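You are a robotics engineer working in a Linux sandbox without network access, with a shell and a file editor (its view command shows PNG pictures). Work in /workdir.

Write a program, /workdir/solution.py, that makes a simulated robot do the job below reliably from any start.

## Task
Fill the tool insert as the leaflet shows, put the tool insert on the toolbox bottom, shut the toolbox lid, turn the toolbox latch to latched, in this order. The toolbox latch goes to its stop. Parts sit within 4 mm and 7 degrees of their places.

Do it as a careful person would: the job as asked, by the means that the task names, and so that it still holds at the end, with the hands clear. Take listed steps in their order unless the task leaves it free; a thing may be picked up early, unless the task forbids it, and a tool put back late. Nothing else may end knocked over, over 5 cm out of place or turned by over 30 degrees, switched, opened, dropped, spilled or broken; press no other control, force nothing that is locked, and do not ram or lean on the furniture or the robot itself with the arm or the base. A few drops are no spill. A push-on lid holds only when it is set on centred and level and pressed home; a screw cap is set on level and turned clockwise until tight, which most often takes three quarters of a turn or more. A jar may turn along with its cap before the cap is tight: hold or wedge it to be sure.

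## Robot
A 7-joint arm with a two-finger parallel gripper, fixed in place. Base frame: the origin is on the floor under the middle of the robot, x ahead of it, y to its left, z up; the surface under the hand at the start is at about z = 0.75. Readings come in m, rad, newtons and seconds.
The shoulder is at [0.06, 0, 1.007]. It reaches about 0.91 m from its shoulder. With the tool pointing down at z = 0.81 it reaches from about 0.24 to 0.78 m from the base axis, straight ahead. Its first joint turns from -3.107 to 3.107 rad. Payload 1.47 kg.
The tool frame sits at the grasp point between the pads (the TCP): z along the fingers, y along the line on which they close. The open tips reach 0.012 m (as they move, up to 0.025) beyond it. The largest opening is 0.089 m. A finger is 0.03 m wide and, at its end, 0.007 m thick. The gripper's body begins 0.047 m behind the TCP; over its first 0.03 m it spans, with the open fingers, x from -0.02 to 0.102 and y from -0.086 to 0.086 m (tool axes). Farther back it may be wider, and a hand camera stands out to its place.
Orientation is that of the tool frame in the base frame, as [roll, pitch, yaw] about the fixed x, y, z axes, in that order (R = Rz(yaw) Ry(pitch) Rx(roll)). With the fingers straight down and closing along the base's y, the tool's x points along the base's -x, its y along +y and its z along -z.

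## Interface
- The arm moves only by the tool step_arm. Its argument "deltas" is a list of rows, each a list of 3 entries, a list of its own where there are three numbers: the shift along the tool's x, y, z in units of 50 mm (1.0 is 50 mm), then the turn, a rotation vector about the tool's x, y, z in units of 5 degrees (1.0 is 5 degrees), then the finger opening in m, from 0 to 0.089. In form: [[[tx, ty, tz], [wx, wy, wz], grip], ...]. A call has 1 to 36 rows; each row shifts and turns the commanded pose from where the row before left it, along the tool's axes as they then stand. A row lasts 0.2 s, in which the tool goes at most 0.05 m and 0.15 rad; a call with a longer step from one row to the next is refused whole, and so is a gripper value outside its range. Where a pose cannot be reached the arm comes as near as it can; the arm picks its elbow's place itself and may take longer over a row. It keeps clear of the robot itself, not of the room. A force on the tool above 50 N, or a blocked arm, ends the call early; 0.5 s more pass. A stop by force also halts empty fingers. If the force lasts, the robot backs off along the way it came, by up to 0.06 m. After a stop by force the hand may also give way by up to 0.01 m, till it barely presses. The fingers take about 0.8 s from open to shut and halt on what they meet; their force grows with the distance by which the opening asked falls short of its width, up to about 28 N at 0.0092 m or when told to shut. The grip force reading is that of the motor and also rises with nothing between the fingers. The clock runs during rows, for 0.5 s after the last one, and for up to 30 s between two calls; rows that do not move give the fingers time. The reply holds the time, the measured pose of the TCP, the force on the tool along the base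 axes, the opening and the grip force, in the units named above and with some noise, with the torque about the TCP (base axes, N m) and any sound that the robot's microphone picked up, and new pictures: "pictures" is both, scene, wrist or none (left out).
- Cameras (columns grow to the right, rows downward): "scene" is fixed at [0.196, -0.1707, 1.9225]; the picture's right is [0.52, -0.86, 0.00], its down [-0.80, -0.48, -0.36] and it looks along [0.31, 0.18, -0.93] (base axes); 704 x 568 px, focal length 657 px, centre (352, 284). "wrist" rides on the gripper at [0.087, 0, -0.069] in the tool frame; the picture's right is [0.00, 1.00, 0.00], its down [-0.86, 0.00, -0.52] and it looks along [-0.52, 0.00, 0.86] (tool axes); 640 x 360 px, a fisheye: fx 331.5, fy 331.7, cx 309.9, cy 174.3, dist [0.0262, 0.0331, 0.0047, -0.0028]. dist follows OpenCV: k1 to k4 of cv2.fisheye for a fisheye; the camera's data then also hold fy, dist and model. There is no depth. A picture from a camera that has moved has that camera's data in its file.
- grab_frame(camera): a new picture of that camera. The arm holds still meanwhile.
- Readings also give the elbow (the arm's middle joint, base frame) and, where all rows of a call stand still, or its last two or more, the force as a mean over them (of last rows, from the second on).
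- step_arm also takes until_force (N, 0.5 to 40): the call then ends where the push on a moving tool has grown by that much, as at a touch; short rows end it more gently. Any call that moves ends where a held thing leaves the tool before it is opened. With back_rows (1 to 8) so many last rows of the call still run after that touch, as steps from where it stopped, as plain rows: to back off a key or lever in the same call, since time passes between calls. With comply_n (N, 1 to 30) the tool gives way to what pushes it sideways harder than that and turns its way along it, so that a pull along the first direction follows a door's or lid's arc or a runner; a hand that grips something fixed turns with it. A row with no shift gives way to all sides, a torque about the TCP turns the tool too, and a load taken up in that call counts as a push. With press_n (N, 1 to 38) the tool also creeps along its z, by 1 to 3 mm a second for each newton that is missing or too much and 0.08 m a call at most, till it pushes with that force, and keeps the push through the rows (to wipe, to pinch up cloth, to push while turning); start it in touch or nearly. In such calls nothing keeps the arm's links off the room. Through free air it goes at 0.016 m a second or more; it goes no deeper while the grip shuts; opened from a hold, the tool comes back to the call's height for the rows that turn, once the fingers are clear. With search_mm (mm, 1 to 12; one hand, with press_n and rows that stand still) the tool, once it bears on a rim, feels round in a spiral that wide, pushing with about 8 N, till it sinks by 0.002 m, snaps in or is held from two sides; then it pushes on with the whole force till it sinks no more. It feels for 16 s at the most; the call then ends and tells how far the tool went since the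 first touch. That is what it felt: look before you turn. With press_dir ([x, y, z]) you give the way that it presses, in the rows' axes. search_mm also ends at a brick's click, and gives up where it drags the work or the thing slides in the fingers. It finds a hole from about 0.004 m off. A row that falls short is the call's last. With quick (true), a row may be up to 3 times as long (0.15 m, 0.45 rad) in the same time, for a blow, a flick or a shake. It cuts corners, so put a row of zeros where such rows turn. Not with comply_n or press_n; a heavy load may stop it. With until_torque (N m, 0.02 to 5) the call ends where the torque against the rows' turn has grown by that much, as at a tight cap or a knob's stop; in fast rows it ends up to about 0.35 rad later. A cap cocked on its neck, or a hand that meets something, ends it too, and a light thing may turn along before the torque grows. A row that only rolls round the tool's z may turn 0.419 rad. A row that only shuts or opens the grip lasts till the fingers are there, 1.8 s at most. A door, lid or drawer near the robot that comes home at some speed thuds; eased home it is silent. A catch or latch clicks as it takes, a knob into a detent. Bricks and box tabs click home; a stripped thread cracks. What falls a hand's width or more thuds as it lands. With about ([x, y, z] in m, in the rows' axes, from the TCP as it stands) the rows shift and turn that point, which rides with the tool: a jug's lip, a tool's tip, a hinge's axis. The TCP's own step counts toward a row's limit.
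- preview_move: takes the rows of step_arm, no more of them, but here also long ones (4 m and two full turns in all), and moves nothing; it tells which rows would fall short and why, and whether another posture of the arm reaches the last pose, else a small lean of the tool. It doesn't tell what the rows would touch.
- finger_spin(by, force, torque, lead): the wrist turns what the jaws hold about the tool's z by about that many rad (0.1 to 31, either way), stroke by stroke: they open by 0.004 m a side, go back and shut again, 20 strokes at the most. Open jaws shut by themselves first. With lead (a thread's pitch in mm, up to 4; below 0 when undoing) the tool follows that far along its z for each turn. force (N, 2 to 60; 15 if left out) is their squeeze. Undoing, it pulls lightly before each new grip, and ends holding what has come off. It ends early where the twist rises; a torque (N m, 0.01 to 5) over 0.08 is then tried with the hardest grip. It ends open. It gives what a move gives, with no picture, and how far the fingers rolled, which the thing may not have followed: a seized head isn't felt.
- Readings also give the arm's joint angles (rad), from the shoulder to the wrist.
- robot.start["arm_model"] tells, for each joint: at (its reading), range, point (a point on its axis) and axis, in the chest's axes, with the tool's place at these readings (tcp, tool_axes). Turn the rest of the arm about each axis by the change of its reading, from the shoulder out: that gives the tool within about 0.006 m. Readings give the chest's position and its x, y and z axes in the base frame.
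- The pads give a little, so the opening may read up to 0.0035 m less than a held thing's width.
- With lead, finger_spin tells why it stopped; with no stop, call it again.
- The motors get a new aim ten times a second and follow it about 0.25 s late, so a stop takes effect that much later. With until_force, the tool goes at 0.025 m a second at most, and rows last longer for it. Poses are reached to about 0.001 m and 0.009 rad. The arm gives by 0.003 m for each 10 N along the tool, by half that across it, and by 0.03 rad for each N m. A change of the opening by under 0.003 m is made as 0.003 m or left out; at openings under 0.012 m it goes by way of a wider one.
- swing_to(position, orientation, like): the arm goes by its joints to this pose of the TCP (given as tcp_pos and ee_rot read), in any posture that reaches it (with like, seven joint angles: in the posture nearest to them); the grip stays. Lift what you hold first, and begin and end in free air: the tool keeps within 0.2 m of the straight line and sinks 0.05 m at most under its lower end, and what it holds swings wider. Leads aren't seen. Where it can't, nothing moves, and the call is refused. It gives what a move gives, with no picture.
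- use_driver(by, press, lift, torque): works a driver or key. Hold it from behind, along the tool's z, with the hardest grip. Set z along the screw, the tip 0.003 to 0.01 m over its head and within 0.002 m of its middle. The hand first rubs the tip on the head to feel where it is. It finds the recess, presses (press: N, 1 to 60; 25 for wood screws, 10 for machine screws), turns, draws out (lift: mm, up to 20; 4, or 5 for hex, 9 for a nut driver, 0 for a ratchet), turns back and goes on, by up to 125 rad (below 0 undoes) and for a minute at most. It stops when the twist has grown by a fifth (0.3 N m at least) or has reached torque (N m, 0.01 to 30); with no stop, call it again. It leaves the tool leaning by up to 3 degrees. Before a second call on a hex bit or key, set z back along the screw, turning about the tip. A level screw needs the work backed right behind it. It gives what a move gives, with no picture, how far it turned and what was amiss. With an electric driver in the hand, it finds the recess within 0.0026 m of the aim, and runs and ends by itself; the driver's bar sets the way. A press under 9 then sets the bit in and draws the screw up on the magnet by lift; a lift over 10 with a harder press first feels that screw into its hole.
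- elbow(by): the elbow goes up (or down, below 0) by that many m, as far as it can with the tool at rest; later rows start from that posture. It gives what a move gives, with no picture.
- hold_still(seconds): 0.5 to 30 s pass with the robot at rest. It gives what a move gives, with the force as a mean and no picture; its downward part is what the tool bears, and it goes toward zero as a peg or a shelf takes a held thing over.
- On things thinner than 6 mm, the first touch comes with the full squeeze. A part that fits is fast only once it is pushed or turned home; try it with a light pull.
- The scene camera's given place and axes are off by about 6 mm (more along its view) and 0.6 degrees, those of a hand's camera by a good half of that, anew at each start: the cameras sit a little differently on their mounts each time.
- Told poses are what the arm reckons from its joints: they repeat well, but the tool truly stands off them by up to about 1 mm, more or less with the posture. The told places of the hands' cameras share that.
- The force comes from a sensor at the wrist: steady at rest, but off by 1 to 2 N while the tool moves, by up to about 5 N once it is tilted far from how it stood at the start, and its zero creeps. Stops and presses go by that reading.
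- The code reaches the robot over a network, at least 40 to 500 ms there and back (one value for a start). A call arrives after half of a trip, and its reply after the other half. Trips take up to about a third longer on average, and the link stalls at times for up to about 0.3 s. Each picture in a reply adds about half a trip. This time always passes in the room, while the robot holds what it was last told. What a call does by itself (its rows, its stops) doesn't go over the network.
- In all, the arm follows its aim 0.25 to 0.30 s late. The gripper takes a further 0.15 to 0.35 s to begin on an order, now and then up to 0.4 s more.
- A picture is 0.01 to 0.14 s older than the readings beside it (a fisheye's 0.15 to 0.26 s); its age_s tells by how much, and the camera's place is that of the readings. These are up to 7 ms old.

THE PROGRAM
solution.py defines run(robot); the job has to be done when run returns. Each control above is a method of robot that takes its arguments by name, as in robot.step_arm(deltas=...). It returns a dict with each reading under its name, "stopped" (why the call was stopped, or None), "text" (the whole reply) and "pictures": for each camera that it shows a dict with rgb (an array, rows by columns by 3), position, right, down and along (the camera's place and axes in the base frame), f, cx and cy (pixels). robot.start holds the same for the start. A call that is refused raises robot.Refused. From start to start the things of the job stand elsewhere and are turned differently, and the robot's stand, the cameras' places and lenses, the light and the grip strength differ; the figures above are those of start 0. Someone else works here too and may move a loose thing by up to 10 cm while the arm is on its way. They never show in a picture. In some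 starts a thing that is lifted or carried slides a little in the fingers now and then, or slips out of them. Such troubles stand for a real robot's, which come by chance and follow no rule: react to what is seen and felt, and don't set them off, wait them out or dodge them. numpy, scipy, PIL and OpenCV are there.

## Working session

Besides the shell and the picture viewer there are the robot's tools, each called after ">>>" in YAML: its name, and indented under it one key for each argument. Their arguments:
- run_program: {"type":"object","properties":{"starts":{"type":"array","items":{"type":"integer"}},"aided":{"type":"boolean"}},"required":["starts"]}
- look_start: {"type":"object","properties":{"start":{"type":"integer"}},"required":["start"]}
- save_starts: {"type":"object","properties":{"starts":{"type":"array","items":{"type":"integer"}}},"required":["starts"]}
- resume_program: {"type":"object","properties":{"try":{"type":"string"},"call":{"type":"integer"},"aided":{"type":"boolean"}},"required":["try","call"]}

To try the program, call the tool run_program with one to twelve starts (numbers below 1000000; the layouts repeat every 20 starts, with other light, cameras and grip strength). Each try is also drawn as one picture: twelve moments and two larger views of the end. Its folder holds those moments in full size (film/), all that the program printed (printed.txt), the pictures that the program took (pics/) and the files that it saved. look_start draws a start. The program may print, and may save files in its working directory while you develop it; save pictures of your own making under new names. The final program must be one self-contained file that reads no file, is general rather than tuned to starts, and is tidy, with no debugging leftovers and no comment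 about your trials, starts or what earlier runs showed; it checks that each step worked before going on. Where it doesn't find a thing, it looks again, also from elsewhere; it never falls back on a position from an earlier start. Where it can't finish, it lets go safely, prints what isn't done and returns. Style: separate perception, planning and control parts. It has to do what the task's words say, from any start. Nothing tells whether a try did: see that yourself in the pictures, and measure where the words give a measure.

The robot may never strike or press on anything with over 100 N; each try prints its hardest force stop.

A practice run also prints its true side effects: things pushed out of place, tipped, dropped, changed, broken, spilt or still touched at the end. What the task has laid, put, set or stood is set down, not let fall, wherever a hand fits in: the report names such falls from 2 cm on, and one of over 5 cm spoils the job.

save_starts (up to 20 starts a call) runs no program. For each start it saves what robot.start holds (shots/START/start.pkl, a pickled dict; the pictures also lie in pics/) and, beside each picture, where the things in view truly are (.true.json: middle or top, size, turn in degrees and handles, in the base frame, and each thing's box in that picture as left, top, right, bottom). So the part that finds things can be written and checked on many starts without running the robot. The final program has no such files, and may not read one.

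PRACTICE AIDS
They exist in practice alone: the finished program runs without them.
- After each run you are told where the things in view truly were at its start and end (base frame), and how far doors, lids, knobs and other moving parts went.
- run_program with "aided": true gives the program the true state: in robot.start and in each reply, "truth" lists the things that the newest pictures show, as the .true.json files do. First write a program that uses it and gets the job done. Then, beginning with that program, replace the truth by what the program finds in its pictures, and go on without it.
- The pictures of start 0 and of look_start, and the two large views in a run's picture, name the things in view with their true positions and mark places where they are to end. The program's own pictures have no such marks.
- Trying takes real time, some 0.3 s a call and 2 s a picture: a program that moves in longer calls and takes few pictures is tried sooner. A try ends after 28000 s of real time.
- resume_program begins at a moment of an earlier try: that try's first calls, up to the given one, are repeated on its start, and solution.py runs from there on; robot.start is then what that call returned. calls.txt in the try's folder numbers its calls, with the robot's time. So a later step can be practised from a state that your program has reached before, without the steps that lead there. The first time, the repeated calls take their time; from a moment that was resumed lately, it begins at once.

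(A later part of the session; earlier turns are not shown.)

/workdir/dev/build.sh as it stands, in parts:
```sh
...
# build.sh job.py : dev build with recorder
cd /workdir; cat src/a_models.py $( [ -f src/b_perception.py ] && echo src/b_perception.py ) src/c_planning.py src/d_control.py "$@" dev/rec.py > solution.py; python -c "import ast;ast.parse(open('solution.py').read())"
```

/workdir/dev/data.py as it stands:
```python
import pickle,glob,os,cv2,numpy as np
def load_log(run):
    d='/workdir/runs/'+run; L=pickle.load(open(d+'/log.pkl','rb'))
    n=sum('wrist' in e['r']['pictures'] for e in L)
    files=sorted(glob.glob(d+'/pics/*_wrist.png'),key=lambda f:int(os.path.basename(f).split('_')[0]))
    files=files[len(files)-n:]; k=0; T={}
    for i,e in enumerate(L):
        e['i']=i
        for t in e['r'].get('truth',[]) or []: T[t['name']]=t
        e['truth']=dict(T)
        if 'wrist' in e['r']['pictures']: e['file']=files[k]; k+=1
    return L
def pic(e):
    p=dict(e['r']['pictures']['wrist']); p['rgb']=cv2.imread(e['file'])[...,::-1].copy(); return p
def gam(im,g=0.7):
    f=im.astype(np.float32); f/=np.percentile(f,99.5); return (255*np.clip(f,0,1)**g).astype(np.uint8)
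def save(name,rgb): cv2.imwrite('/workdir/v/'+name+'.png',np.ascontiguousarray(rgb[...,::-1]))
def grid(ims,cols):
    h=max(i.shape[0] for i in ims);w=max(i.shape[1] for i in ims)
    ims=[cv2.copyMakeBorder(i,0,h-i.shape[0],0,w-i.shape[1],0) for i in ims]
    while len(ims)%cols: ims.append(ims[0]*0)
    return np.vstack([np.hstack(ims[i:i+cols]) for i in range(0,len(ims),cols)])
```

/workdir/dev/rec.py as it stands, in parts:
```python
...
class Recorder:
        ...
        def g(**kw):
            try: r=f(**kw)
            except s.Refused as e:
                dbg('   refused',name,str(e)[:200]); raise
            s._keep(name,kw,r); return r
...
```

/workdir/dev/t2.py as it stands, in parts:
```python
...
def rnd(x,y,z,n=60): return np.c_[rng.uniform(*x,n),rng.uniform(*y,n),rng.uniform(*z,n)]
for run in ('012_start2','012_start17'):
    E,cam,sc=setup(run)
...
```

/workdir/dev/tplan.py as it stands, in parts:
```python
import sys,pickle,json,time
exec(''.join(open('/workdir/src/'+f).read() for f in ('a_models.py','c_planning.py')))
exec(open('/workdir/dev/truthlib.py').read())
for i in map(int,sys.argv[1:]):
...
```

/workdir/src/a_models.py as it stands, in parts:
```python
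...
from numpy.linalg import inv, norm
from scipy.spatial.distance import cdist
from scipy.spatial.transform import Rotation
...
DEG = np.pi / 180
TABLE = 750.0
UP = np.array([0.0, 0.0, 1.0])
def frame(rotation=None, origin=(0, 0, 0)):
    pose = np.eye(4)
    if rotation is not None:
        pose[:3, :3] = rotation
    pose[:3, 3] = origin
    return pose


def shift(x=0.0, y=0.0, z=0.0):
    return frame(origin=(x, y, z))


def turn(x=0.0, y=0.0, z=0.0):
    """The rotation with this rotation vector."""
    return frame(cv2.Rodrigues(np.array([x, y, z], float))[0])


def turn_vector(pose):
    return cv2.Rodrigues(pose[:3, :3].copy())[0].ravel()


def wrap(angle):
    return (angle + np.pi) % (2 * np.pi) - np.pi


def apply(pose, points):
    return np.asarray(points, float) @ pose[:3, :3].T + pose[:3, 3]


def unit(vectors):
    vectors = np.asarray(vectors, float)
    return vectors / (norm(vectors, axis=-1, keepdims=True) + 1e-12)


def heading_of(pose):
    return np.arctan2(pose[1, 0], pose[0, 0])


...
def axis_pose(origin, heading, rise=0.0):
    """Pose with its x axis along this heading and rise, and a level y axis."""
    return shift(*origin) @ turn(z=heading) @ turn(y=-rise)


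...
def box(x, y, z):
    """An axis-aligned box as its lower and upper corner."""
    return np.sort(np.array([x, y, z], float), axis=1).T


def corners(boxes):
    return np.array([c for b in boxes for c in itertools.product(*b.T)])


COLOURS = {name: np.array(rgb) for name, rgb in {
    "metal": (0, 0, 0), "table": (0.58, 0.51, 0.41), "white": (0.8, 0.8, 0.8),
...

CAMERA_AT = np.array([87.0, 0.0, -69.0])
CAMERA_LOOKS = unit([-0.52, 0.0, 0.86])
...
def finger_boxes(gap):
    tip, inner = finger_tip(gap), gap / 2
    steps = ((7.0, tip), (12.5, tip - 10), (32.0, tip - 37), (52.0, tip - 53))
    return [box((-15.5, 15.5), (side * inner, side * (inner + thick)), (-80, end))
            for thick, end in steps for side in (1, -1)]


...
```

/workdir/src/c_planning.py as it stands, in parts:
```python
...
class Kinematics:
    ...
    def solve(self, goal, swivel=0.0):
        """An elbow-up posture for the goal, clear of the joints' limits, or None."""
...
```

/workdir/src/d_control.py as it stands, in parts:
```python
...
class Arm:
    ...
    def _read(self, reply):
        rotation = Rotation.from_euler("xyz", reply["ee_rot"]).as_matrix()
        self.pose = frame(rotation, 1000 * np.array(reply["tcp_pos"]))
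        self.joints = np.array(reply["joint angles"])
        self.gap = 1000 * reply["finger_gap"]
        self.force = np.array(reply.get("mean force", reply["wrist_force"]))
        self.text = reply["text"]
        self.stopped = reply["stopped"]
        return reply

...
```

```bash
cd /workdir && python - <<'E'
s=open('src/a_models.py').read()
head=s[:s.index('COLOURS = {')]
head=head.replace("from scipy.spatial.distance","from scipy.spatial import ConvexHull\nfrom scipy.spatial.distance")
body='''def circle(count):
    angles = np.arange(count) * 2 * np.pi / count
    return np.c_[np.cos(angles), np.sin(angles), 0 * angles]


def lattice(x, y, z):
    return np.array(list(itertools.product(x, y, z)), float)


def rounded_outline(x, y, z, radius):
    """Points round a level rectangle with rounded corners."""
    ways = circle(16) @ turn(z=1e-3)[:3, :3]
    return np.c_[np.where(ways[:, 0] > 0, x[1] - radius, x[0] + radius),
                 np.where(ways[:, 1] > 0, y[1] - radius, y[0] + radius), np.full(16, z)] + radius * ways


# Colours as they look once the table is balanced to "wood". Bare metal has none of its own.
COLOURS = {name: np.array(rgb, float) for name, rgb in {
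    "metal": (0, 0, 0), "wood": (.58, .51, .41), "board": (.60, .50, .37), "paper": (.73, .70, .64),
    "plate": (.72, .71, .69), "white": (.52, .50, .48), "black": (.10, .11, .12), "lid": (.41, .11, .10),
    "navy": (.11, .12, .25), "blue": (.11, .20, .46), "orange": (.60, .25, .16), "amber": (.56, .28, .14),
    "green": (.14, .36, .19), "yellow": (.56, .44, .12), "red": (.46, .16, .15), "pink": (.58, .30, .41),
    "purple": (.29, .17, .41),
}.items()}


class Piece:
    """A convex piece of a thing. One without a colour only hides what is behind it."""

    def __init__(self, vertices, colour=None):
        hull = ConvexHull(vertices)
        self.vertices, self.colour = hull.points[hull.vertices], colour
        self.planes = np.unique(hull.equations.round(3), axis=0)

    def crossing(self, points, rays):
        """How far along each ray the piece ends, or minus infinity where the ray's line misses it."""
        rates = rays @ self.planes[:, :3].T + 1e-9
        reach = -(points @ self.planes[:, :3].T + self.planes[:, 3]) / rates
        enters, leaves = np.where(rates < 0, reach, -np.inf).max(axis=1), np.where(rates > 0, reach, np.inf).min(axis=1)
        return np.where(leaves > enters, leaves, -np.inf)


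def blocks(*boxes, colour=None):
    return [Piece(corners([b]), colour) for b in boxes]


@dataclass(eq=False)
class Thing:
    name: str
    pieces: list
    probes: list = ()       # (colour, weight, points): where its colours are, or with a weight under 0 are not
    rests: list = (shift(z=TABLE),)     # the ways it can lie, at the base's origin
    marks: list = ()        # (colour, points, tangents, outward): further edges on it
    leeway: tuple = (20, 20, 0.3, 0, 0, 0.3)

    def __post_init__(self):
        self.vertices = np.vstack([piece.vertices for piece in self.pieces])


@dataclass(eq=False)
class Part(Thing):
    """A turned part. Its x axis runs from handle to tip, or from drive end to hex end."""
    profile: np.ndarray = None      # rows of (x, radius)
    seat: np.ndarray = None         # its place in the insert's frame
    grip_at: float = 0.0            # where on the axis the fingers take it
    width: float = 0.0              # how wide it is there
    is_socket: bool = False

    def radius(self, x):
        return np.interp(x, *self.profile.T)


def turned_pieces(sections):
    ring = np.roll(circle(20), 1, axis=1)
    return [Piece(np.vstack([(x, 0, 0) + r * ring for x, r in ends]), colour)
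            for colour, profile in sections for ends in zip(profile, profile[1:])]


def screwdriver(name, sections, seat, grip_at, width, height, rise):
    colour, handle = max(sections, key=lambda section: max(r for _, r in section[1]))
    profile = np.vstack([section[1] for section in sections])
    along = np.linspace(handle[0][0] + 8, handle[-1][0] - 8, 7)
    beside = np.r_[lattice(along[::2], np.array([-1, 1]) * (width / 2 + 6), [0]), [(profile[0, 0] - 8, 0, 0)]]
    probes = [(colour, 1.0, lattice(along, [0], [0])), (colour, -0.5, beside),
              ("wood", -0.3, lattice(np.linspace(15, 60, 4), [0], [0]))]
    rests = [axis_pose((0, 0, TABLE + height), 0.0, rise), shift(z=TABLE + 22)]
    return Part(name, turned_pieces(sections), probes, rests, profile=profile,
                seat=axis_pose((*seat[:2], 15.0), seat[2]), grip_at=grip_at, width=width)


def socket(colour, diameter, peg):
    r = diameter / 2
    sections = [("metal", ((-12.5, r - 0.7), (-11, r))), (colour, ((-11, r), (9.5, r))),
                ("metal", ((9.5, r), (11.8, r), (12.5, r - 0.7)))]
    probes = [(colour, 1.0, lattice((-9, -3, 3), [0], [0])),
              (colour, -0.15, np.roll(circle(8), 1, axis=1) * (r + 10))]
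    rests = [axis_pose((0, 0, TABLE + base + height), 0.0, rise)
             for base in (BOARD_TOP, 0) for height, rise in ((12.5, np.pi / 2), (r, 0))]
    return Part(colour + " socket", turned_pieces(sections), probes, rests, profile=np.array([(-12.5, r), (12.5, r)]),
                seat=axis_pose((*peg, 13.2), 0.0, np.pi / 2), grip_at=7.5, width=diameter, is_socket=True)


BOARD_TOP = 9.0

# The parts in the order of the leaflet. The insert's frame lies in the middle of its plate's
# top, with x toward the pegs.
SCREWDRIVERS = (
    screwdriver("big cross-head screwdriver",
                [("navy", ((-82.5, 3), (-80.5, 7.5), (-78, 10), (-72, 12.5), (-40, 12.8), (-20, 9.6), (-10, 8.4),
                           (-3, 8.8), (2, 10), (6.3, 9))), ("metal", ((6.3, 2.5), (79.5, 2.5)))],
                (-30.9, -33.3, 0.0), -38.0, 28.0, 10.0, -3 * DEG),
    screwdriver("slim flat screwdriver",
                [("black", ((-68, 2), (-66, 4.5), (-63, 5.3), (-24, 5.3), (-17.5, 3.5), (-12, 5.2), (-7.5, 4.5))),
                 ("black", ((-7.5, 1.5), (55, 1.5))), ("metal", ((55, 1.5), (68, 1.5)))],
                (-42.75, 19.0, 0.0), -36.0, 12.0, 5.2, 0.0),
    screwdriver("slim cross-head screwdriver",
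                [("orange", ((-68.3, 2.5), (-66, 5.5), (-63, 6.3), (-24, 6.3), (-17.5, 4.4), (-12, 6.2), (-7.5, 5.3))),
                 ("metal", ((-7.5, 1.7), (68, 1.7)))],
                (-19.4, 40.5, np.pi), -36.0, 12.0, 5.0, -3 * DEG),
    screwdriver("mains tester",
                [("amber", ((-69.6, 3), (-67, 5.6), (-61, 5.8))),
                 ("blue", ((-61, 5.8), (-55, 7), (-20, 7), (-11, 4.7), (-3, 5.8), (4, 3.1))),
                 ("blue", ((4, 3.1), (49, 3), (52.5, 1.5))), ("metal", ((52.5, 1.5), (68.5, 1.5)))],
                (-19.75, -2.8, np.pi), -27.0, 15.0, 6.0, -2 * DEG),
)
SOCKETS = (
    socket("green", 15.0, (69.3, -33.0)), socket("yellow", 13.0, (69.3, 0.0)), socket("red", 12.0, (69.3, 33.0)),
    socket("pink", 18.0, (99.3, -33.0)), socket("purple", 17.0, (99.3, 0.0)), socket("white", 16.0, (99.3, 33.0)),
)
PARTS = SCREWDRIVERS + SOCKETS

PLATE = box((-115.5, 114), (-50.5, 50.5), (-3.5, 0))
HANDLE = box((47.3, 59.3), (-16, 16), (42, 60.5))
WALLS = (HANDLE, box((50.5, 55.5), (-16, 16), (0, 42)), box((50.5, 55.5), (-50.5, 50.5), (0, 20)),
         box((-115.5, -112.3), (-50.5, 50.5), (0, 18)))
CRADLES = {
    "navy": (box((-93, -88), (-50, -16.6), (0, 20)), box((13.5, 18.5), (-39, -27.5), (0, 20))),
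    "black": (box((-103, -98), (10, 28), (0, 20)), box((-7.5, -2.5), (14.3, 23.8), (0, 20)),
              box((26.8, 29.5), (14.3, 23.8), (0, 16))),
    "orange": (box((36.5, 41.5), (31, 50), (0, 20)), box((-58.5, -53.5), (35.3, 45.5), (0, 20)),
               box((-93, -89.3), (35.3, 45.5), (0, 16))),
    "blue": (box((26, 31), (-13.3, 7.8), (0, 20)), box((-62.5, -57.5), (-9, 3.4), (0, 20)),
             box((-94, -90), (-9, 3.4), (0, 16))),
}
INSERT_BOXES = WALLS + sum(CRADLES.values(), ())


def straight_mark(colour, start, end, outward):
    way = np.subtract(end, start)
    return colour, np.linspace(start, end, int(norm(way) / 4) + 2), unit(way), outward


def tool_insert():
    discs = {part.pieces[1].colour: part.seat[:3, 3] * (1, 1, 0) + 0.7 * UP for part in SOCKETS[:5]}
    ring = circle(30)
    marks = [(colour, centre + 12.5 * ring, np.cross(UP, ring), ring) for colour, centre in discs.items()]
    probes = [(colour, 1.0, centre + 8 * circle(4)) for colour, centre in discs.items()]
    probes.append(("wood", -0.4, lattice((-100, -60, -20, 20), (-40, 0, 40), [0.7])))
    pieces = blocks(PLATE, colour="plate") + blocks(*WALLS)
    for colour, boxes in CRADLES.items():
        pieces += blocks(*boxes, colour=colour)
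    return Thing("tool insert", pieces, probes, [shift(z=TABLE + 3.5)], marks)


INSERT = tool_insert()

BOARD = Thing("board", blocks(box((-50, 50), (-65, 65), (0, BOARD_TOP)), colour="board"),
              [("board", 1.0, lattice((-44, 0, 44), (-59, -20, 20, 59), [BOARD_TOP])),
               ("board", -0.7, np.r_[lattice((-58, 58), (-50, 0, 50), [BOARD_TOP]),
                                     lattice((-35, 0, 35), (-73, 73), [BOARD_TOP])])])

LEAFLET_LEAN = turn(y=-60 * DEG)
LEAFLET_CARD = box((0, 297), (-210, 210), (-1, 1))
LEAFLET = Thing("leaflet", [Piece(apply(LEAFLET_LEAN, corners([LEAFLET_CARD])), "paper")],
                [("wood", -1.0, apply(LEAFLET_LEAN, lattice((8, 50), np.linspace(-200, 200, 9), [0]))),
                 ("paper", 1.0, apply(LEAFLET_LEAN, lattice((8, 50), np.linspace(-200, 200, 9), [0]))),
                 ("wood", 2.0, np.r_[lattice([-12], np.linspace(-200, 200, 9), [0]), lattice([0], (-225, 225), [0])])])

# The toolbox's frame lies on the table under the middle of its free bottom, with x toward the hinge.
BOX_FLOOR = 4.0
BOX_BODY = box((-61.8, 80), (-138.4, 138.4), (0, 95))
HINGE = (85.5, 0.0, 95.0)
LATCH_PIVOT = (-65.0, 0.0, 78.0)
LID_OPEN = 120 * DEG
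LID_BODY = box((-147.3, -5.5), (-137.3, 137.3), (0, 45))
OPEN_TRAY = box((52, 120), (-130, 130), (100, 134))


def lid_pose(angle):
    """The lid's frame, on the hinge, in the toolbox's frame."""
    return shift(*HINGE) @ turn(y=angle)


def toolbox(lid_angle):
    def shell(*levels):
        return np.vstack([rounded_outline(x, (-y, y), z, radius) for x, y, z, radius in levels])

    body = shell(((-52.4, 70), 124.8, 0, 12), ((-58, 76), 134, 85, 12))
    rim = shell(((-61.8, 80), 138.4, 85, 14), ((-61.8, 80), 138.4, 95, 14))
    lid = apply(lid_pose(lid_angle), shell(((-147.3, -5.5), 137.3, 0, 14), ((-147.3, -5.5), 137.3, 10, 14),
                                           ((-138, -14), 128, 45, 16)))
    pieces = [Piece(body, "black"), Piece(rim, "black"), Piece(lid, "lid")]
    pieces += blocks(box((-82, -61), (-20, 20), (44, 112 if lid_angle == 0 else 84)))
    across = np.linspace(-120, 120, 5)
    if lid_angle:
        pieces += blocks(box((52, 125), (-142, 142), (95, 134)))
        probes = [("black", 1.0, lattice((-48, 0, 50), across, [95])),
                  ("lid", 1.5, apply(lid_pose(lid_angle), lattice([-125], across, [20])))]
    else:
        pieces += blocks(box((-10, 30), (-70, 70), (135, 152)))
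        probes = [("lid", 1.0, lattice((-40, 55), across, [135]))]
    probes.append(("black", -1.0, np.r_[lattice([-85], across[[0, 1, 3, 4]], [50]), lattice((-40, 20), (-160, 160), [95])]))
    return Thing("toolbox", pieces, probes)


OPEN_TOOLBOX, SHUT_TOOLBOX = toolbox(LID_OPEN), toolbox(0.0)

'''
tail=s[s.index('CAMERA_AT = '):]
open('src/a_models.py','w').write(head+body+tail)
E
cat > src/b_perception.py <<'E'
# ======================================================================================
# Perception: a coarse search by colour, then a fit of the thing's outline to the edges
# ======================================================================================

class Camera:
    """What is learnt about the wrist camera: how it sits on its mount, and its colour cast."""

    def __init__(self):
        self.mount = np.eye(4)
        self.gains = np.ones(3, np.float32)

    def balance(self, pictures):
        """Set the colour gains so that the table, which fills most of the pictures, looks like wood."""
        pixels = np.vstack([p["rgb"][::4, ::4].reshape(-1, 3) for p in pictures]) + 1.0
        pixels = pixels[pixels.sum(axis=1) > np.median(pixels.sum(axis=1)) * 0.8]
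        gains = COLOURS["wood"] / np.median(pixels / pixels[:, 1:2], axis=0)
        self.gains = (gains / gains[1]).astype(np.float32)


def tint(rgb):
    """Two coordinates of colour that don't change with the light's strength, and the brightness."""
    axes = np.array([[0.707, -0.707, 0], [0.408, 0.408, -0.816], [0.333, 0.333, 0.333]], np.float32)
    return np.log(rgb + 0.04) @ axes.T


def colour_density(tints, colour):
    """How well the tints suit this colour. Glare makes it paler and shade darker, but leaves its hue."""
    mean = tint(COLOURS[colour])
    strength, (a, b) = norm(mean[:2]), unit(mean[:2])
    spreads = {"wood": (0.05, 0.035, 0.4), "board": (0.04, 0.035, 0.3), "black": (0.12, 0.1, 0.55)}.get(
        colour, (0.04 + 0.28 * strength, 0.04 + 0.08 * strength, 0.4))
    whitening = np.array([[a, b, 0], [-b, a, 0], [0, 0, 1]]) / np.array(spreads)[:, None]
    distances = (tints - mean.astype(np.float32)) @ whitening.T.astype(np.float32)
    return np.exp(-0.5 * np.sum(distances ** 2, axis=-1)) / np.float32(np.prod(spreads))


class View:
    """A picture of the wrist camera, with the hand's pose and opening at that time."""

    def __init__(self, picture, camera, hand, gap):
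        self.camera, self.hand = camera, hand
        self.fingers = Thing("fingers", blocks(*(b + [[-1, -0.6, 0], [1, 0.6, 1]] for b in finger_boxes(gap)[:6])))
        axes = Rotation.from_matrix(np.transpose([picture["right"], picture["down"], picture["along"]]))
        self.told = frame(axes.as_matrix(), 1000 * np.array(picture["position"]))
        self.focal = np.array([picture["f"], picture.get("fy", picture["f"])])
        self.centre = np.array([picture["cx"], picture["cy"]])
        self.distortion = np.r_[1.0, picture["dist"]]
        image = cv2.GaussianBlur(picture["rgb"].astype(np.float32), (0, 0), 0.7) * camera.gains
        self.image = image * float(COLOURS["wood"][1] / np.percentile(image[::4, ::4, 1], 65))
        self.size = np.array(image.shape[1::-1])
        self._chances = {}

    @property
    def pose(self):
        return self.told @ self.camera.mount

    @property
    def eye(self):
        return self.pose[:3, 3]

    def project(self, points):
        local = apply(inv(self.pose), points)
        off_axis = np.hypot(local[..., :1], local[..., 1:2]) + 1e-9
        angle = np.arctan2(off_axis, local[..., 2:])
        bent = angle * np.polyval(self.distortion[::-1], np.minimum(angle, 1.3) ** 2)
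        return self.centre + self.focal * local[..., :2] * bent / off_axis

    def sample(self, pixels, image=None):
        image = self.image if image is None else image
        return cv2.remap(image, pixels.astype(np.float32), None, cv2.INTER_LINEAR)

    def chance(self, colour):
        """For each pixel, the chance that it has this colour rather than the table's or any other."""
        if colour not in self._chances:
            tints = tint(self.image)
            own, wood = colour_density(tints, colour), colour_density(tints, "wood")
            self._chances[colour] = own / (own + 12.0 + (0 if colour == "wood" else wood))
        return self._chances[colour]

    def shows(self, points, known=()):
        """Which points lie in the picture, and behind neither the fingers nor the known (thing, pose)."""
        pixels = self.project(points)
        seen = ((pixels > 5) & (pixels < self.size - 6)).all(axis=-1)
        for thing, pose in [(self.fingers, self.hand), *known]:
            seen[seen] = ~hides(thing, apply(inv(pose), points[seen]), apply(inv(pose), self.eye))
        return seen

    def uncovered(self, known=()):
        """A picture that is 0 where the fingers or the known (thing, pose) are, else 1."""
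        mask = np.ones(self.image.shape[:2], np.float32)
        for thing, pose in [(self.fingers, self.hand), *known]:
            for piece in thing.pieces:
                points = apply(pose, silhouette(piece, apply(inv(pose), self.eye), 0.02)[0])
                points = points[apply(inv(self.pose), points)[:, 2] > 0]
                if len(points) > 2:
                    cv2.fillPoly(mask, [self.project(points).round().astype(np.int32)], 0.0)
        return mask


def hides(thing, points, eye):
    """Which points the thing hides from the eye; all in the thing's frame."""
    rays = unit(eye - points)
    centre = thing.vertices.mean(axis=0)
    hidden = norm(np.cross(centre - points, rays), axis=1) < norm(thing.vertices - centre, axis=1).max()
    if hidden.any():
        hidden[hidden] = np.any([piece.crossing(points[hidden], rays[hidden]) > 1.0 for piece in thing.pieces], axis=0)
    return hidden


def silhouette(piece, eye, spacing):
    """Points on the piece's contour at about this angle apart, its direction there, and the way out."""
    rays = piece.vertices - eye
    ahead = unit(unit(rays).mean(axis=0))
    right = unit(np.cross(ahead, (0.36, 0.48, 0.8)))
    flat = rays @ np.c_[right, np.cross(ahead, right)] / np.maximum(rays @ ahead, 1e-3)[:, None]
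    ring = cv2.convexHull(flat.astype(np.float32), returnPoints=False)[:, 0]
    ring = np.r_[ring, ring[0]]
    walked = np.r_[0, np.cumsum(norm(np.diff(unit(rays[ring]), axis=0), axis=1))]
    count = int(walked[-1] / spacing) + 4
    side, share = np.divmod(np.interp((np.arange(count) + 0.5) * walked[-1] / count, walked, range(len(ring))), 1)
    starts, ways = piece.vertices[ring[side.astype(int)]], np.diff(piece.vertices[ring], axis=0)[side.astype(int)]
    points = starts + share[:, None] * ways
    return points, unit(ways), unit(np.cross(ways, points - eye))


def outline_of(thing, eye):
    """The edges that the thing shows to an eye in its frame.

    Each sample holds a point, the edge's direction, the way out, and the colour inside the edge.
    """
    spacing = np.clip(np.ptp(thing.vertices, axis=0).max() / norm(eye) / 50, 0.005, 0.016)
    edges = [(piece.colour, *silhouette(piece, eye, spacing)) for piece in thing.pieces if piece.colour]
    outline = np.vstack([np.stack(np.broadcast_arrays(*edge, COLOURS[colour]), axis=1)
                         for colour, *edge in [*edges, *thing.marks]])
    beside = outline[:, 0] + 0.25 * outline[:, 2]
    rays = unit(eye - beside)
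    keep, flipped = np.ones(len(outline), bool), outline.copy()
    for piece in thing.pieces:
        depth = piece.crossing(beside, rays)
        keep &= depth < 1.0
        if piece.colour:
            backed = np.isfinite(depth)
            keep &= ~(backed & (outline[:, 3] == COLOURS[piece.colour]).all(axis=1))
            bare = backed & ~outline[:, 3].any(axis=1)
            flipped[bare, 2], flipped[bare, 3] = -outline[bare, 2], COLOURS[piece.colour]
    return flipped[keep]


def visible_outline(thing, pose, view, known):
    outline = outline_of(thing, apply(inv(pose), view.eye))
    outline[:, :3] = outline[:, :3] @ pose[:3, :3].T
    outline[:, 0] += pose[:3, 3]
    return outline[view.shows(outline[:, 0], known)]


def find_edges(view, outline, reach):
    """Search across each sample for the step from its colour to the background.

    Returns the normals in the picture, the distances to the steps in pixels, and which were found.
    """
    points, tangents, outward, colours = outline.transpose(1, 0, 2)
    pixels = view.project(points)
    along = unit(view.project(points + 0.1 * tangents) - pixels)
    normals = along[:, ::-1] * (1, -1)
    normals *= np.sign(np.sum(normals * (view.project(points + 0.1 * outward) - pixels), axis=1))[:, None]
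    steps = np.arange(-reach - 1, reach + 1.01, 0.5)
    lines = pixels[:, None] + steps[:, None] * normals[:, None]
    profiles = np.mean([view.sample(np.clip(lines + side * along[:, None], 0, view.size - 1))
                        for side in (-1, 0, 1)], axis=0)
    background = profiles[:, -1]
    shade = unit(background)
    hue = colours - shade * np.sum(colours * shade, axis=1, keepdims=True)
    contrast = unit(0.75 * hue + 0.25 * (colours - background))
    drops = profiles[:, :-2] - profiles[:, 2:]
    strength = np.where(colours.any(axis=1)[:, None], np.einsum("nsc,nc->ns", drops, contrast),
                        0.6 * norm(drops, axis=2))
    strength /= profiles.mean(axis=(1, 2))[:, None] + 0.05
    before, here, after = strength[:, :-2], strength[:, 1:-1], strength[:, 2:]
    peaks = np.where((here > before) & (here >= after), here, 0) * np.exp(-(steps[2:-2] / reach) ** 2)
    best = np.arange(len(peaks)), peaks.argmax(axis=1)
    bend = np.minimum(before[best] - 2 * here[best] + after[best], -1e-9)
    offsets = steps[2:-2][best[1]] + 0.25 * np.clip((before[best] - after[best]) / bend, -2, 2)
    return normals, offsets, peaks[best] > 0.035


@dataclass
class Fit:
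    pose: np.ndarray
    support: list           # for each view, the share of the visible outline that lies on edges
    samples: int

    def holds(self, least=0.55):
        return self.samples >= 16 and min(self.support) >= least


def twist_rows(gradients, points, pose):
    """How the distances in the picture change with a small shift and turn of this frame."""
    gradients = gradients @ pose[:3, :3]
    return np.c_[gradients, np.cross(apply(inv(pose), points), gradients)]


def fit_outline(thing, guess, views, leeway, reach=8.0, known=(), mount_leeway=(0,) * 6):
    """Move the thing from the guess until its outline lies on the edges of the views.

    `leeway` tells how far it may be expected to shift along and turn about its own axes.
    With `mount_leeway`, the camera's mount is corrected along with it.
    """
    camera, pose = views[0].camera, guess
    stiffness = 1 / np.maximum(np.r_[leeway, mount_leeway], 1e-6) ** 2
    moved = np.zeros(12)
    support, count = [0.0], 0
    for reach in np.r_[np.geomspace(reach, 2.0, 6), 2.0, 2.0]:
        rows, misses, support, count = [np.zeros((0, 12))], [np.zeros(0)], [], 0
        for view in views:
            outline = visible_outline(thing, pose, view, known)
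            if len(outline) < 6:
                support.append(0.0)
                continue
            normals, offsets, found = find_edges(view, outline, reach)
            points = outline[found, 0]
            slopes = view.project(points + 0.1 * np.eye(3)[:, None]) - view.project(points)
            gradients = np.einsum("anp,np->na", slopes, normals[found]) / 0.1
            rows.append(np.c_[twist_rows(gradients, points, pose), -twist_rows(gradients, points, view.pose)])
            misses.append(offsets[found])
            support.append(np.mean(found & (np.abs(offsets) < 1.2)))
            count += len(outline)
        rows, misses = np.vstack(rows), np.concatenate(misses)
        step = np.zeros(12)
        for spread in np.geomspace(reach, max(0.4, reach / 5), 6):
            weights = 0.5 / (1 + ((misses - rows @ step) / spread) ** 2)
            step = np.linalg.solve(rows.T * weights @ rows + np.diag(stiffness),
                                   rows.T @ (weights * misses) - stiffness * moved)
        moved += step
        pose = pose @ shift(*step[:3]) @ turn(*step[3:6])
        camera.mount = camera.mount @ shift(*step[6:9]) @ turn(*step[9:])
    return Fit(pose, support, count)


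def search(thing, rest, views, area, cell, known=(), count=3):
    """The poses in this area, resting so, at which the thing's colours suit the views best, with their scores."""
    margin = int(max(norm(points, axis=1).max() for _, _, points in thing.probes) / cell) + 2
    xs, ys = (np.arange(low - margin * cell, high + margin * cell, cell) for low, high in area.T[:2])
    ground = np.stack(np.broadcast_arrays(xs[:, None], ys, 0.0), axis=-1)
    masks = [view.uncovered(known) for view in views]
    pixels, maps, probes = {}, {}, []
    for colour, weight, points in thing.probes:
        for point in apply(rest, points):
            level = 4 * round(point[2] / 4)
            if level not in pixels:
                pixels[level] = [view.project(ground + level * UP).astype(np.float32) for view in views]
            if (colour, level) not in maps:
                seen = sum(view.sample(at, mask) for view, at, mask in zip(views, pixels[level], masks))
                votes = sum(view.sample(at, mask * (2 * view.chance(colour) - 1))
                            for view, at, mask in zip(views, pixels[level], masks))
                maps[colour, level] = votes / np.maximum(seen, 1)
            probes.append((maps[colour, level], weight, point))
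    shape = len(xs) - 2 * margin, len(ys) - 2 * margin
    headings = [0.0] if rest[2, 0] > 0.9 else np.linspace(0, 2 * np.pi, min(max(4 * margin, 24), 120), endpoint=False)
    best, best_heading = np.full(shape, -np.inf, np.float32), np.zeros(shape)
    for heading in headings:
        score, spin = np.zeros(shape, np.float32), turn(z=heading)
        for votes, weight, point in probes:
            i, j = margin + np.round(apply(spin, point)[:2] / cell).astype(int)
            score += np.float32(weight) * votes[i:i + shape[0], j:j + shape[1]]
        best_heading[score > best] = heading
        best = np.maximum(best, score)
    best = best / sum(abs(weight) for _, weight, _ in probes)
    found, apart = [], max(2, int(10 / cell), margin // 4)
    for _ in range(count):
        i, j = np.unravel_index(cv2.GaussianBlur(best, (0, 0), 0.6).argmax(), shape)
        found.append((best[i, j], shift(xs[margin + i], ys[margin + j]) @ turn(z=best_heading[i, j]) @ rest))
        best[max(i - apart, 0):i + apart, max(j - apart, 0):j + apart] = -1
    return found


E
cat > dev/truthlib.py <<'E'
NAMES={p:(p.name.replace(' socket',' wrench socket') if p.is_socket else p.name.replace('mains tester','mains tester screwdriver')) for p in PARTS}
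def true_part(p,t):
    c=1000*np.array(t['centre'])
    if p.is_socket:
        if t['tilt']<30: return axis_pose(c,0,np.pi/2)
        return axis_pose(c,t['yaw']*DEG,0)
    return axis_pose(c,t['yaw']*DEG,-t['tilt']*DEG)
def true_poses(T):
    D={}
    if 'tool insert' in T:
        t=T['tool insert']; D[INSERT]=axis_pose((1000*t['centre'][0],1000*t['centre'][1],753.5),t['yaw']*DEG)
    if 'toolbox bottom' in T:
        t=T['toolbox bottom']; D[OPEN_TOOLBOX]=axis_pose((1000*t['top'][0],1000*t['top'][1],750),(t['yaw']+90)*DEG)
    for p,n in NAMES.items():
        if n in T: D[p]=true_part(p,T[n])
    return D
E
cat > dev/env.py <<'E'
import sys,time
sys.path.insert(0,'/workdir/dev')
from data import *
exec(''.join(open('/workdir/src/'+f).read() for f in ('a_models.py','b_perception.py','c_planning.py')))
exec(open('/workdir/dev/truthlib.py').read())
np.set_printoptions(precision=2,suppress=True,linewidth=170)
RUNS=['012_start2','012_start17']+['013_start%d'%i for i in (24,39,21,23,27,28,31,38)]
def hand_of(e): return frame(Rotation.from_euler('xyz',e['r']['ee_rot']).as_matrix(),1000*np.array(e['r']['tcp_pos']))
def view(e,cam): 
    v=View(pic(e),cam,hand_of(e),1000*e['r']['finger_gap']); v.e=e; return v
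def setup(run,verbose=False,cal=True):
    L=load_log(run); E=[e for e in L if 'file' in e]; cam=Camera(); cam.balance([pic(e) for e in E if e['tag']=='survey'][:3])
    T=true_poses([e for e in E if e['tag']=='cal'][0]['truth'])
    if not cal: return E,cam,T
    V=[view(e,cam) for e in E if e['tag']=='cal']
    f=fit_outline(INSERT,T[INSERT],V,(20,20,0.5,0,0,0.3),14,mount_leeway=(4,4,4,.01,.01,.01))
    if verbose: print(run,cam.gains,np.array(f.support),f.samples,apply(inv(T[INSERT]),f.pose[:3,3]),round(wrap(heading_of(f.pose)-heading_of(T[INSERT]))/DEG,2),'mount',cam.mount[:3,3],turn_vector(cam.mount)/DEG)
    T[INSERT]=f.pose
    return E,cam,T
def views(E,cam,t): return [view(e,cam) for e in E if e['tag']==t]
def err(P,Q): return np.r_[apply(inv(Q),P[:3,3]),wrap(heading_of(P)-heading_of(Q))/DEG]
def show(v,g=0.7): return (255*np.clip(v.image/1.1,0,1)**g).astype(np.uint8)
def ortho(v,F,xr,yr,res):
    xs=np.arange(xr[0],xr[1],res); ys=np.arange(yr[1],yr[0],-res)
    P=apply(F,np.stack(np.broadcast_arrays(xs[None],ys[:,None],0),-1))
    return v.sample(v.project(P))
def to8(im,g=0.7): return (255*np.clip(im/1.1,0,1)**g).astype(np.uint8)
def ruled(im,xr,yr,res,step=10):
    im=im.copy()
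    for x in np.arange(np.ceil(xr[0]/step),xr[1]/step):
        u=int(round((x*step-xr[0])/res)); im[::6,min(u,im.shape[1]-1)]=(255,0,0); cv2.putText(im,'%d'%round(x*step),(u+2,12),0,0.4,(0,0,0),3);cv2.putText(im,'%d'%round(x*step),(u+2,12),0,0.4,(255,255,0),1)
    for y in np.arange(np.ceil(yr[0]/step),yr[1]/step):
        u=int(round((yr[1]-y*step)/res)); im[min(u,im.shape[0]-1),::6]=(255,0,0); cv2.putText(im,'%d'%round(y*step),(2,u-2),0,0.4,(0,0,0),3);cv2.putText(im,'%d'%round(y*step),(2,u-2),0,0.4,(255,255,0),1)
    return im
def overlay(v,items,known=(),scale=3,pad=14,reach=2.0,full=False):
    im=cv2.resize(show(v),None,fx=scale,fy=scale,interpolation=cv2.INTER_CUBIC); U=[]
    for model,pose in items:
        o=visible_outline(model,pose,v,[k for k in known if k[0] is not model])
        if len(o)==0: continue
        n,off,ok=find_edges(v,o,reach); u=v.project(o[:,0]); U.append(u)
        for a,f,k in zip(u,off,ok): cv2.circle(im,tuple(int(round(x)) for x in (a+0.5)*scale-0.5),1,(0,255,0) if k and abs(f)<1.2 else (255,0,0),-1)
    if full or not U: return im
    u=np.vstack(U); lo=(np.maximum(u.min(0)-pad,0)*scale).astype(int); hi=((u.max(0)+pad)*scale).astype(int)
    return im[lo[1]:hi[1],lo[0]:hi[0]]
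E
cat > dev/t3.py <<'E'
from env import *
for r in RUNS:
    t=time.time(); E,cam,T=setup(r,True)
print(time.time()-t)
E,cam,T=setup(RUNS[5])
save('a',grid([overlay(v,[(INSERT,T[INSERT])],scale=2.2) for v in views(E,cam,'cal')],2))
E
cd dev && python t3.py
```

```text
012_start2 [1.02 1.   0.97] [0.95 0.83 0.87 0.91] 1660 [0.48 0.76 0.05] -0.28 mount [ 1.06 -1.88  3.89] [0.01 0.26 0.07]
012_start17 [1.02 1.   0.99] [0.93 0.86 0.86 0.9 ] 1631 [-1.28 -0.16 -0.11] 0.24 mount [-1.56 -2.56 -8.19] [-0.2   0.    0.05]
013_start24 [1.06 1.   0.97] [0.92 0.82 0.81 0.83] 1663 [0.3  1.   0.06] 0.29 mount [2.89 2.92 5.16] [-0.05 -0.12 -0.07]
013_start39 [0.97 1.   1.06] [0.96 0.84 0.85 0.89] 1643 [-1.08 -0.77 -0.01] 0.03 mount [ 0.86 -1.64  0.76] [ 0.31 -0.17 -0.03]
013_start21 [0.98 1.   1.02] [0.9  0.84 0.85 0.88] 1635 [-0.84  0.58  0.17] 0.3 mount [-1.37  0.49 -7.25] [ 0.11 -0.06 -0.02]
013_start23 [1.02 1.   1.02] [0.87 0.82 0.84 0.79] 1641 [ 0.98  1.09 -0.04] 0.01 mount [ 1.57  0.77 -2.77] [-0.04 -0.12 -0.09]
013_start27 [1.03 1.   1.01] [0.92 0.84 0.82 0.92] 1648 [-0.31  1.48 -0.02] -0.7 mount [-2.75  1.47 -0.6 ] [ 0.33 -0.14 -0.  ]
013_start28 [1.05 1.   0.96] [0.92 0.82 0.86 0.88] 1657 [-0.21 -0.7   0.06] -0.03 mount [ 0.85 -1.7   3.09] [-0.39  0.22  0.02]
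013_start31 [1.01 1.   1.03] [0.93 0.82 0.83 0.8 ] 1637 [1.1  0.21 0.  ] 0.15 mount [ 1.47 -3.77 -1.58] [ 0.19 -0.18 -0.07]
013_start38 [1.01 1.   1.01] [0.92 0.82 0.83 0.91] 1653 [-1.33 -1.01 -0.  ] 0.33 mount [ 2.39  0.19 -0.63] [ 0.01 -0.1  -0.09]
0.3154270648956299
```

View /workdir/v/a.png

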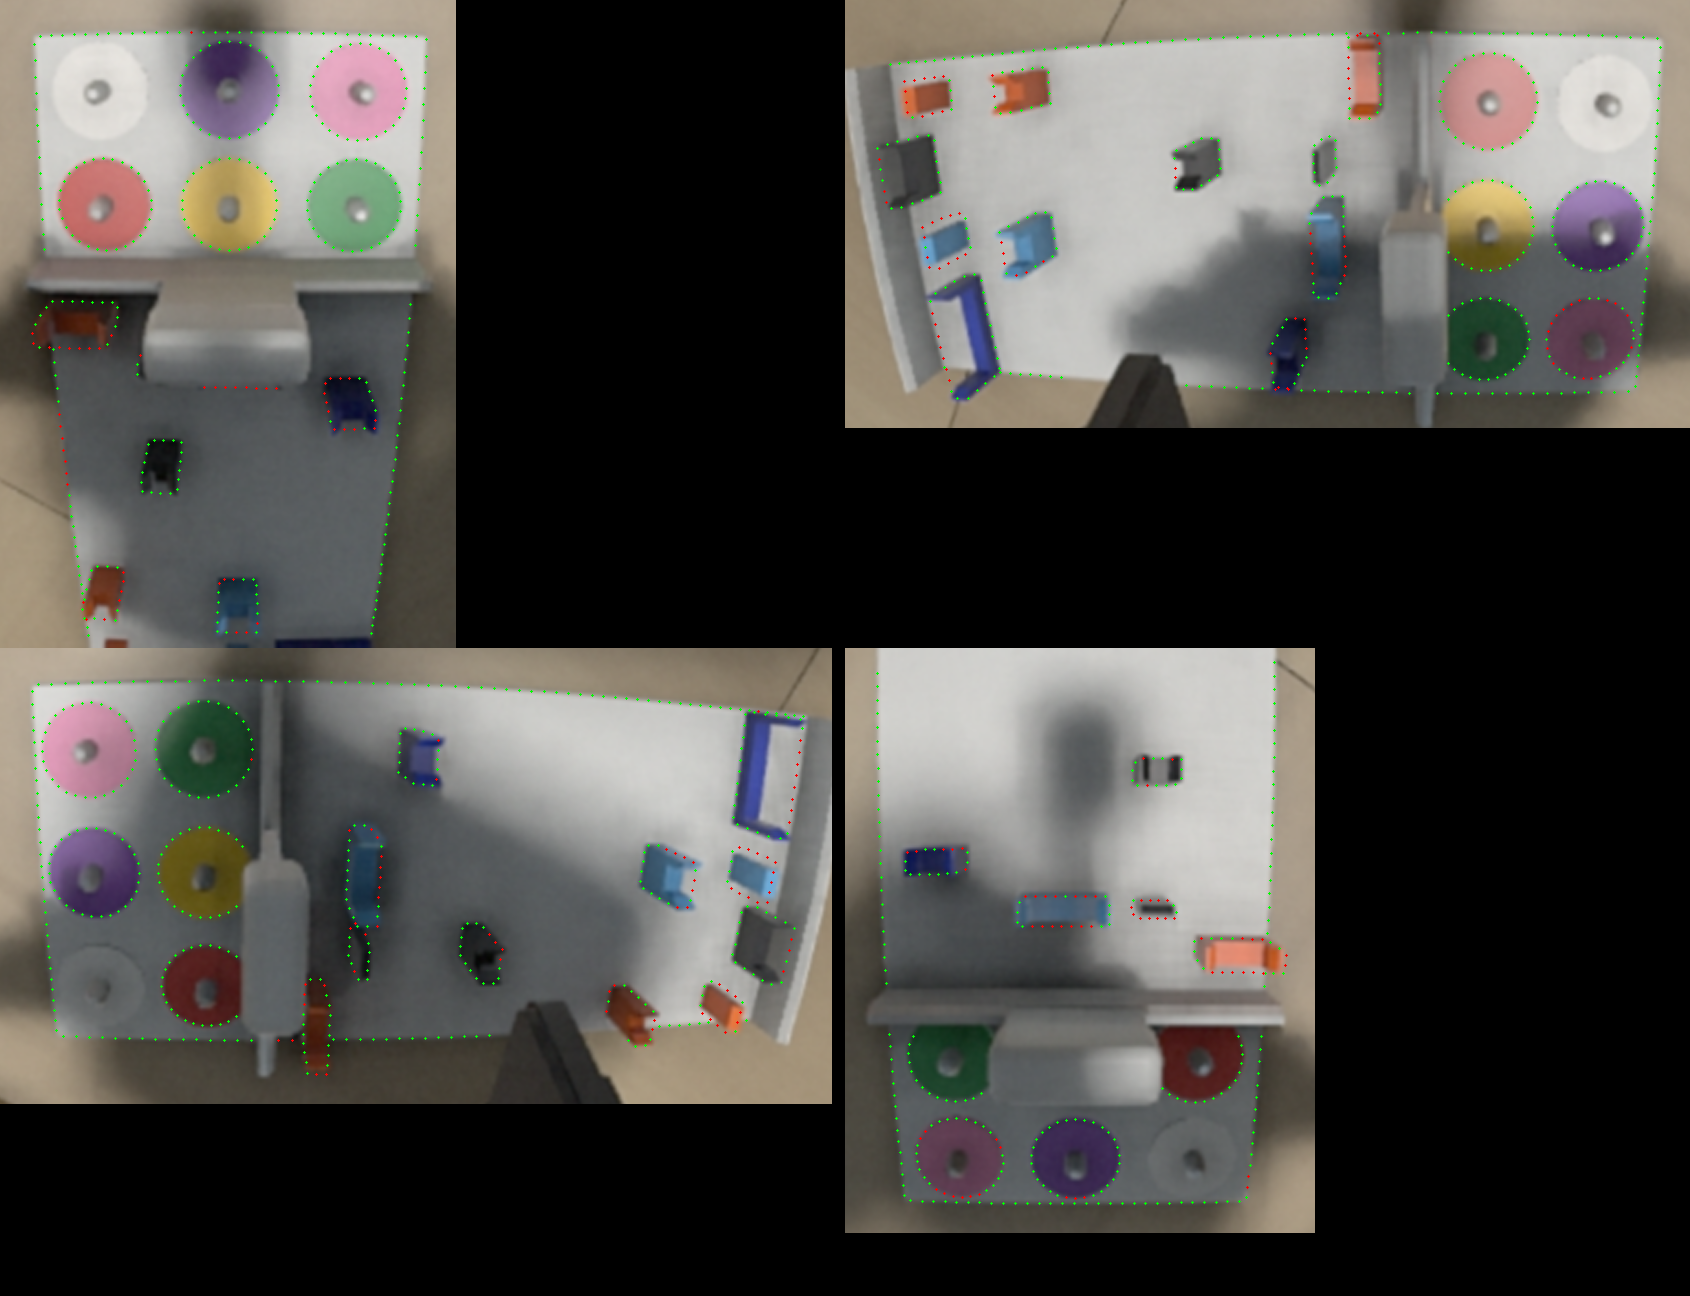

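```bash
cd /workdir/dev && cat > refine.py <<'E'
from env import *
def meas(thing,pose,v,reach=3.0,known=()):
    o=visible_outline(thing,pose,v,known)
    if len(o)<3: return None
    n,off,ok=find_edges(v,o,reach); P=o[ok,0]
    sl=v.project(P+0.1*np.eye(3)[:,None])-v.project(P); g=np.einsum('anp,np->na',sl,n[ok])/0.1
    return apply(inv(pose),P),g@pose[:3,:3],off[ok],o[ok,3]
def robust(A,b,prior=1.0):
    x=np.zeros(A.shape[1])
    for s in (2,1.5,1,.7,.5,.5,.5):
        w=1/(1+((b-A@x)/s)**2); x=np.linalg.solve(A.T*w@A+np.eye(len(x))*prior,A.T@(w*b))
    return x
if __name__=='__main__':
    M=[]
    for r in RUNS:
        E,cam,T=setup(r)
        M+=[meas(INSERT,T[INSERT],v,3.5) for v in views(E,cam,'cal')]
    P,G,O,C=[np.concatenate(x) for x in zip(*M)]
    for c,bs in list(CRADLES.items())+[('plate',[PLATE])]:
        for b in bs:
            k=(C==COLOURS[c]).all(1)&(P>b[0]-.01).all(1)&(P<b[1]+.01).all(1)
            t=(P[k]-b[0])/(b[1]-b[0]); A=np.c_[G[k]*(1-t),G[k]*t]
            if c!='plate': A[:,2]=0
            x=robust(A,O[k],5); print(c,k.sum(),(b+x.reshape(2,3)).T.round(1).tolist())
    for p in SOCKETS[:5]:
        k=(C==COLOURS[p.pieces[1].colour]).all(1)&(abs(P[:,2]-.7)<.01); d=unit((P[k]-p.seat[:3,3])*(1,1,0))
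        print(p.name,robust(np.c_[G[k],(G[k]*d).sum(1)],O[k]))
E
python refine.py
cat > t4.py <<'E'
from env import *
AREA=box((-100,950),(-850,700),(0,0))
for r in RUNS:
    E,cam,T=setup(r,cal=False); V=views(E,cam,'survey'); known=[]; out=[]
    for th,cell in ((OPEN_TOOLBOX,8),(LEAFLET,8),(INSERT,4),(BOARD,4)):
        t=time.time(); c=search(th,th.rests[0],V,AREA,cell,known); P=c[0][1]
        out.append('%s %.2f %.2f %s'%(th.name[:8],c[0][0],c[1][0],(err(P,T[th]) if th in T else np.r_[P[:3,3],heading_of(P)/DEG])[[0,1,3]].round().astype(int)))
        known.append((th,P))
    print(r[4:],*out,'%.1f'%(time.time()-t))
    out=[]
    for th in PARTS:
        c=search(th,th.rests[0],V,AREA,3,known[:3]); P=c[0][1]
        out.append('%s %.2f %.2f %d%s|'%(th.name[:6],c[0][0],c[1][0],norm(err(P,T[th])[:3]),'' if th.is_socket else ' %d'%err(P,T[th])[3]))
    print('    ',*out,'%.1f'%(time.time()-t))
E
python t4.py
```

```text
navy 443 [[-92.9, -87.9], [-50.0, -16.1], [0.0, 19.4]]
navy 705 [[13.1, 18.8], [-39.1, -27.3], [0.0, 20.7]]
black 409 [[-102.9, -97.9], [9.9, 28.1], [0.0, 18.9]]
black 686 [[-7.8, -2.3], [14.3, 24.0], [0.0, 19.6]]
black 460 [[26.6, 29.3], [14.9, 23.3], [0.0, 16.5]]
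orange 847 [[36.5, 41.8], [31.2, 49.4], [0.0, 18.4]]
orange 486 [[-58.9, -53.6], [35.3, 45.1], [0.0, 19.7]]
orange 309 [[-92.8, -89.4], [36.3, 44.1], [0.0, 17.3]]
blue 756 [[25.7, 30.4], [-13.8, 7.9], [0.0, 19.5]]
blue 497 [[-62.8, -57.4], [-9.5, 3.5], [0.0, 20.1]]
blue 256 [[-94.7, -90.2], [-7.0, 1.4], [0.0, 16.8]]
plate 4802 [[-115.5, 114.1], [-50.4, 50.4], [-3.5, -0.0]]
green socket [-0.09 -0.15  0.05 -0.04]
yellow socket [-0.12  0.04  0.04 -0.01]
red socket [-0.08  0.19  0.05 -0.05]
pink socket [ 0.07 -0.15  0.53 -0.05]
purple socket [ 0.04  0.02  0.04 -0.04]
start2 toolbox 0.62 0.33 [-8 -5  1] leaflet 0.61 0.52 [780 -90   0] tool ins 0.24 0.24 [-599  487   42] board 0.50 0.34 [ 672   58 -176] 0.2
     big cr 0.83 0.79 82 -180| slim f 0.67 0.64 874 -104| slim c 0.54 0.52 4 -1| mains  0.59 0.51 1 3| green  0.45 0.29 190| yellow 0.20 0.28 3| red so 0.43 0.28 214| pink s 0.71 0.39 131| purple 0.65 0.52 14| white  0.88 0.85 158| 3.4
start17 toolbox 0.60 0.33 [16  2 -3] leaflet 0.65 0.47 [ 788 -130    6] tool ins 0.67 0.24 [1 3 1] board 0.46 0.37 [672   6 180] 0.2
     big cr 0.74 0.69 7 -3| slim f 0.66 0.67 627 43| slim c 0.51 0.53 1208 -132| mains  0.42 0.38 3 -7| green  0.18 0.19 287| yellow 0.19 0.18 309| red so 0.28 0.26 706| pink s 0.72 0.38 2| purple 0.37 0.19 2| white  0.92 0.88 246| 3.2
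start24 toolbox 0.48 0.33 [6 7 7] leaflet 0.65 0.51 [ 588 -562  -48] tool ins 0.25 0.25 [-436 -513  -78] board 0.31 0.30 [408 298  65] 0.2
     big cr 0.75 0.67 8 3| slim f 0.70 0.65 739 -115| slim c 0.58 0.55 3 0| mains  0.70 0.60 8 2| green  0.43 0.21 194| yellow 0.33 0.21 4| red so 0.50 0.44 612| pink s 0.64 0.63 143| purple 0.21 0.21 211| white  0.90 0.78 607| 3.3
start39 toolbox 0.58 0.35 [-4  6 -9] leaflet 0.67 0.65 [ 820 -202   -3] tool ins 0.24 0.23 [ 525 -541 -135] board 0.48 0.37 [720 -42 176] 0.2
     big cr 0.75 0.70 2 0| slim f 0.69 0.62 735 -81| slim c 0.55 0.47 605 -102| mains  0.68 0.62 1 0| green  0.68 0.21 206| yellow 0.30 0.21 6| red so 0.61 0.56 380| pink s 0.84 0.76 12| purple 0.21 0.18 354| white  0.80 0.80 232| 3.1
start21 toolbox 0.57 0.35 [12  1  1] leaflet 0.66 0.57 [820 -82  -6] tool ins 0.25 0.24 [478 398  52] board 0.55 0.41 [720  54   4] 0.2
     big cr 0.71 0.66 5 -4| slim f 0.69 0.67 787 55| slim c 0.58 0.54 5 0| mains  0.58 0.47 6 1| green  0.60 0.18 273| yellow 0.34 0.18 4| red so 0.55 0.28 272| pink s 0.78 0.69 3| purple 0.81 0.72 289| white  0.84 0.76 237| 3.4
start23 toolbox 0.61 0.33 [16  9 -1] leaflet 0.63 0.55 [ 764 -122   -3] tool ins 0.48 0.25 [3 4 0] board 0.53 0.32 [676   6 176] 0.2
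     big cr 0.76 0.65 6 1| slim f 0.76 0.68 668 8| slim c 0.45 0.42 1190 -113| mains  0.76 0.65 3 -2| green  0.20 0.18 169| yellow 0.20 0.18 179| red so 0.30 0.25 671| pink s 0.67 0.44 5| purple 0.32 0.20 8| white  0.89 0.91 275| 3.3
start27 toolbox 0.60 0.39 [-2  9 -1] leaflet 0.62 0.50 [ 820 -122    6] tool ins 0.24 0.24 [ 576 -536 -145] board 0.53 0.41 [724   2 180] 0.2
     big cr 0.77 0.67 2 0| slim f 0.62 0.60 3 -1| slim c 0.60 0.58 5 0| mains  0.74 0.63 8 -3| green  0.51 0.32 197| yellow 0.41 0.24 5| red so 0.33 0.32 185| pink s 0.77 0.57 191| purple 0.25 0.21 228| white  0.80 0.82 191| 3.5
start28 toolbox 0.57 0.39 [ 1  4 -4] leaflet 0.62 0.53 [ 756 -114    0] tool ins 0.35 0.24 [ 2  0 -1] board 0.59 0.41 [672   6  -4] 0.2
     big cr 0.73 0.68 3 1| slim f 0.63 0.60 4 0| slim c 0.61 0.58 3 -1| mains  0.75 0.65 4 -2| green  0.22 0.21 159| yellow 0.22 0.21 216| red so 0.29 0.29 679| pink s 0.55 0.35 3| purple 0.22 0.21 207| white  0.80 0.78 556| 3.3
start31 toolbox 0.57 0.31 [  3 -15   3] leaflet 0.65 0.49 [740  14   0] tool ins 0.43 0.22 [ 1 -5  0] board 0.71 0.45 [668 102 180] 0.2
     big cr 0.74 0.69 4 2| slim f 0.67 0.62 221 -83| slim c 0.51 0.51 80 -172| mains  0.71 0.61 4 -1| green  0.29 0.22 336| yellow 0.28 0.22 249| red so 0.33 0.28 745| pink s 0.52 0.57 5| purple 0.29 0.22 296| white  0.80 0.78 617| 3.6
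start38 toolbox 0.64 0.38 [-9 -7  1] leaflet 0.67 0.58 [ 804 -178    0] tool ins 0.23 0.23 [-188 -466  178] board 0.62 0.42 [720 -26 176] 0.2
     big cr 0.77 0.64 2 0| slim f 0.65 0.66 427 -162| slim c 0.58 0.54 5 0| mains  0.75 0.65 5 -2| green  0.23 0.19 412| yellow 0.23 0.19 305| red so 0.36 0.30 591| pink s 0.59 0.51 1| purple 0.37 0.23 2| white  0.88 0.84 270| 3.4
```

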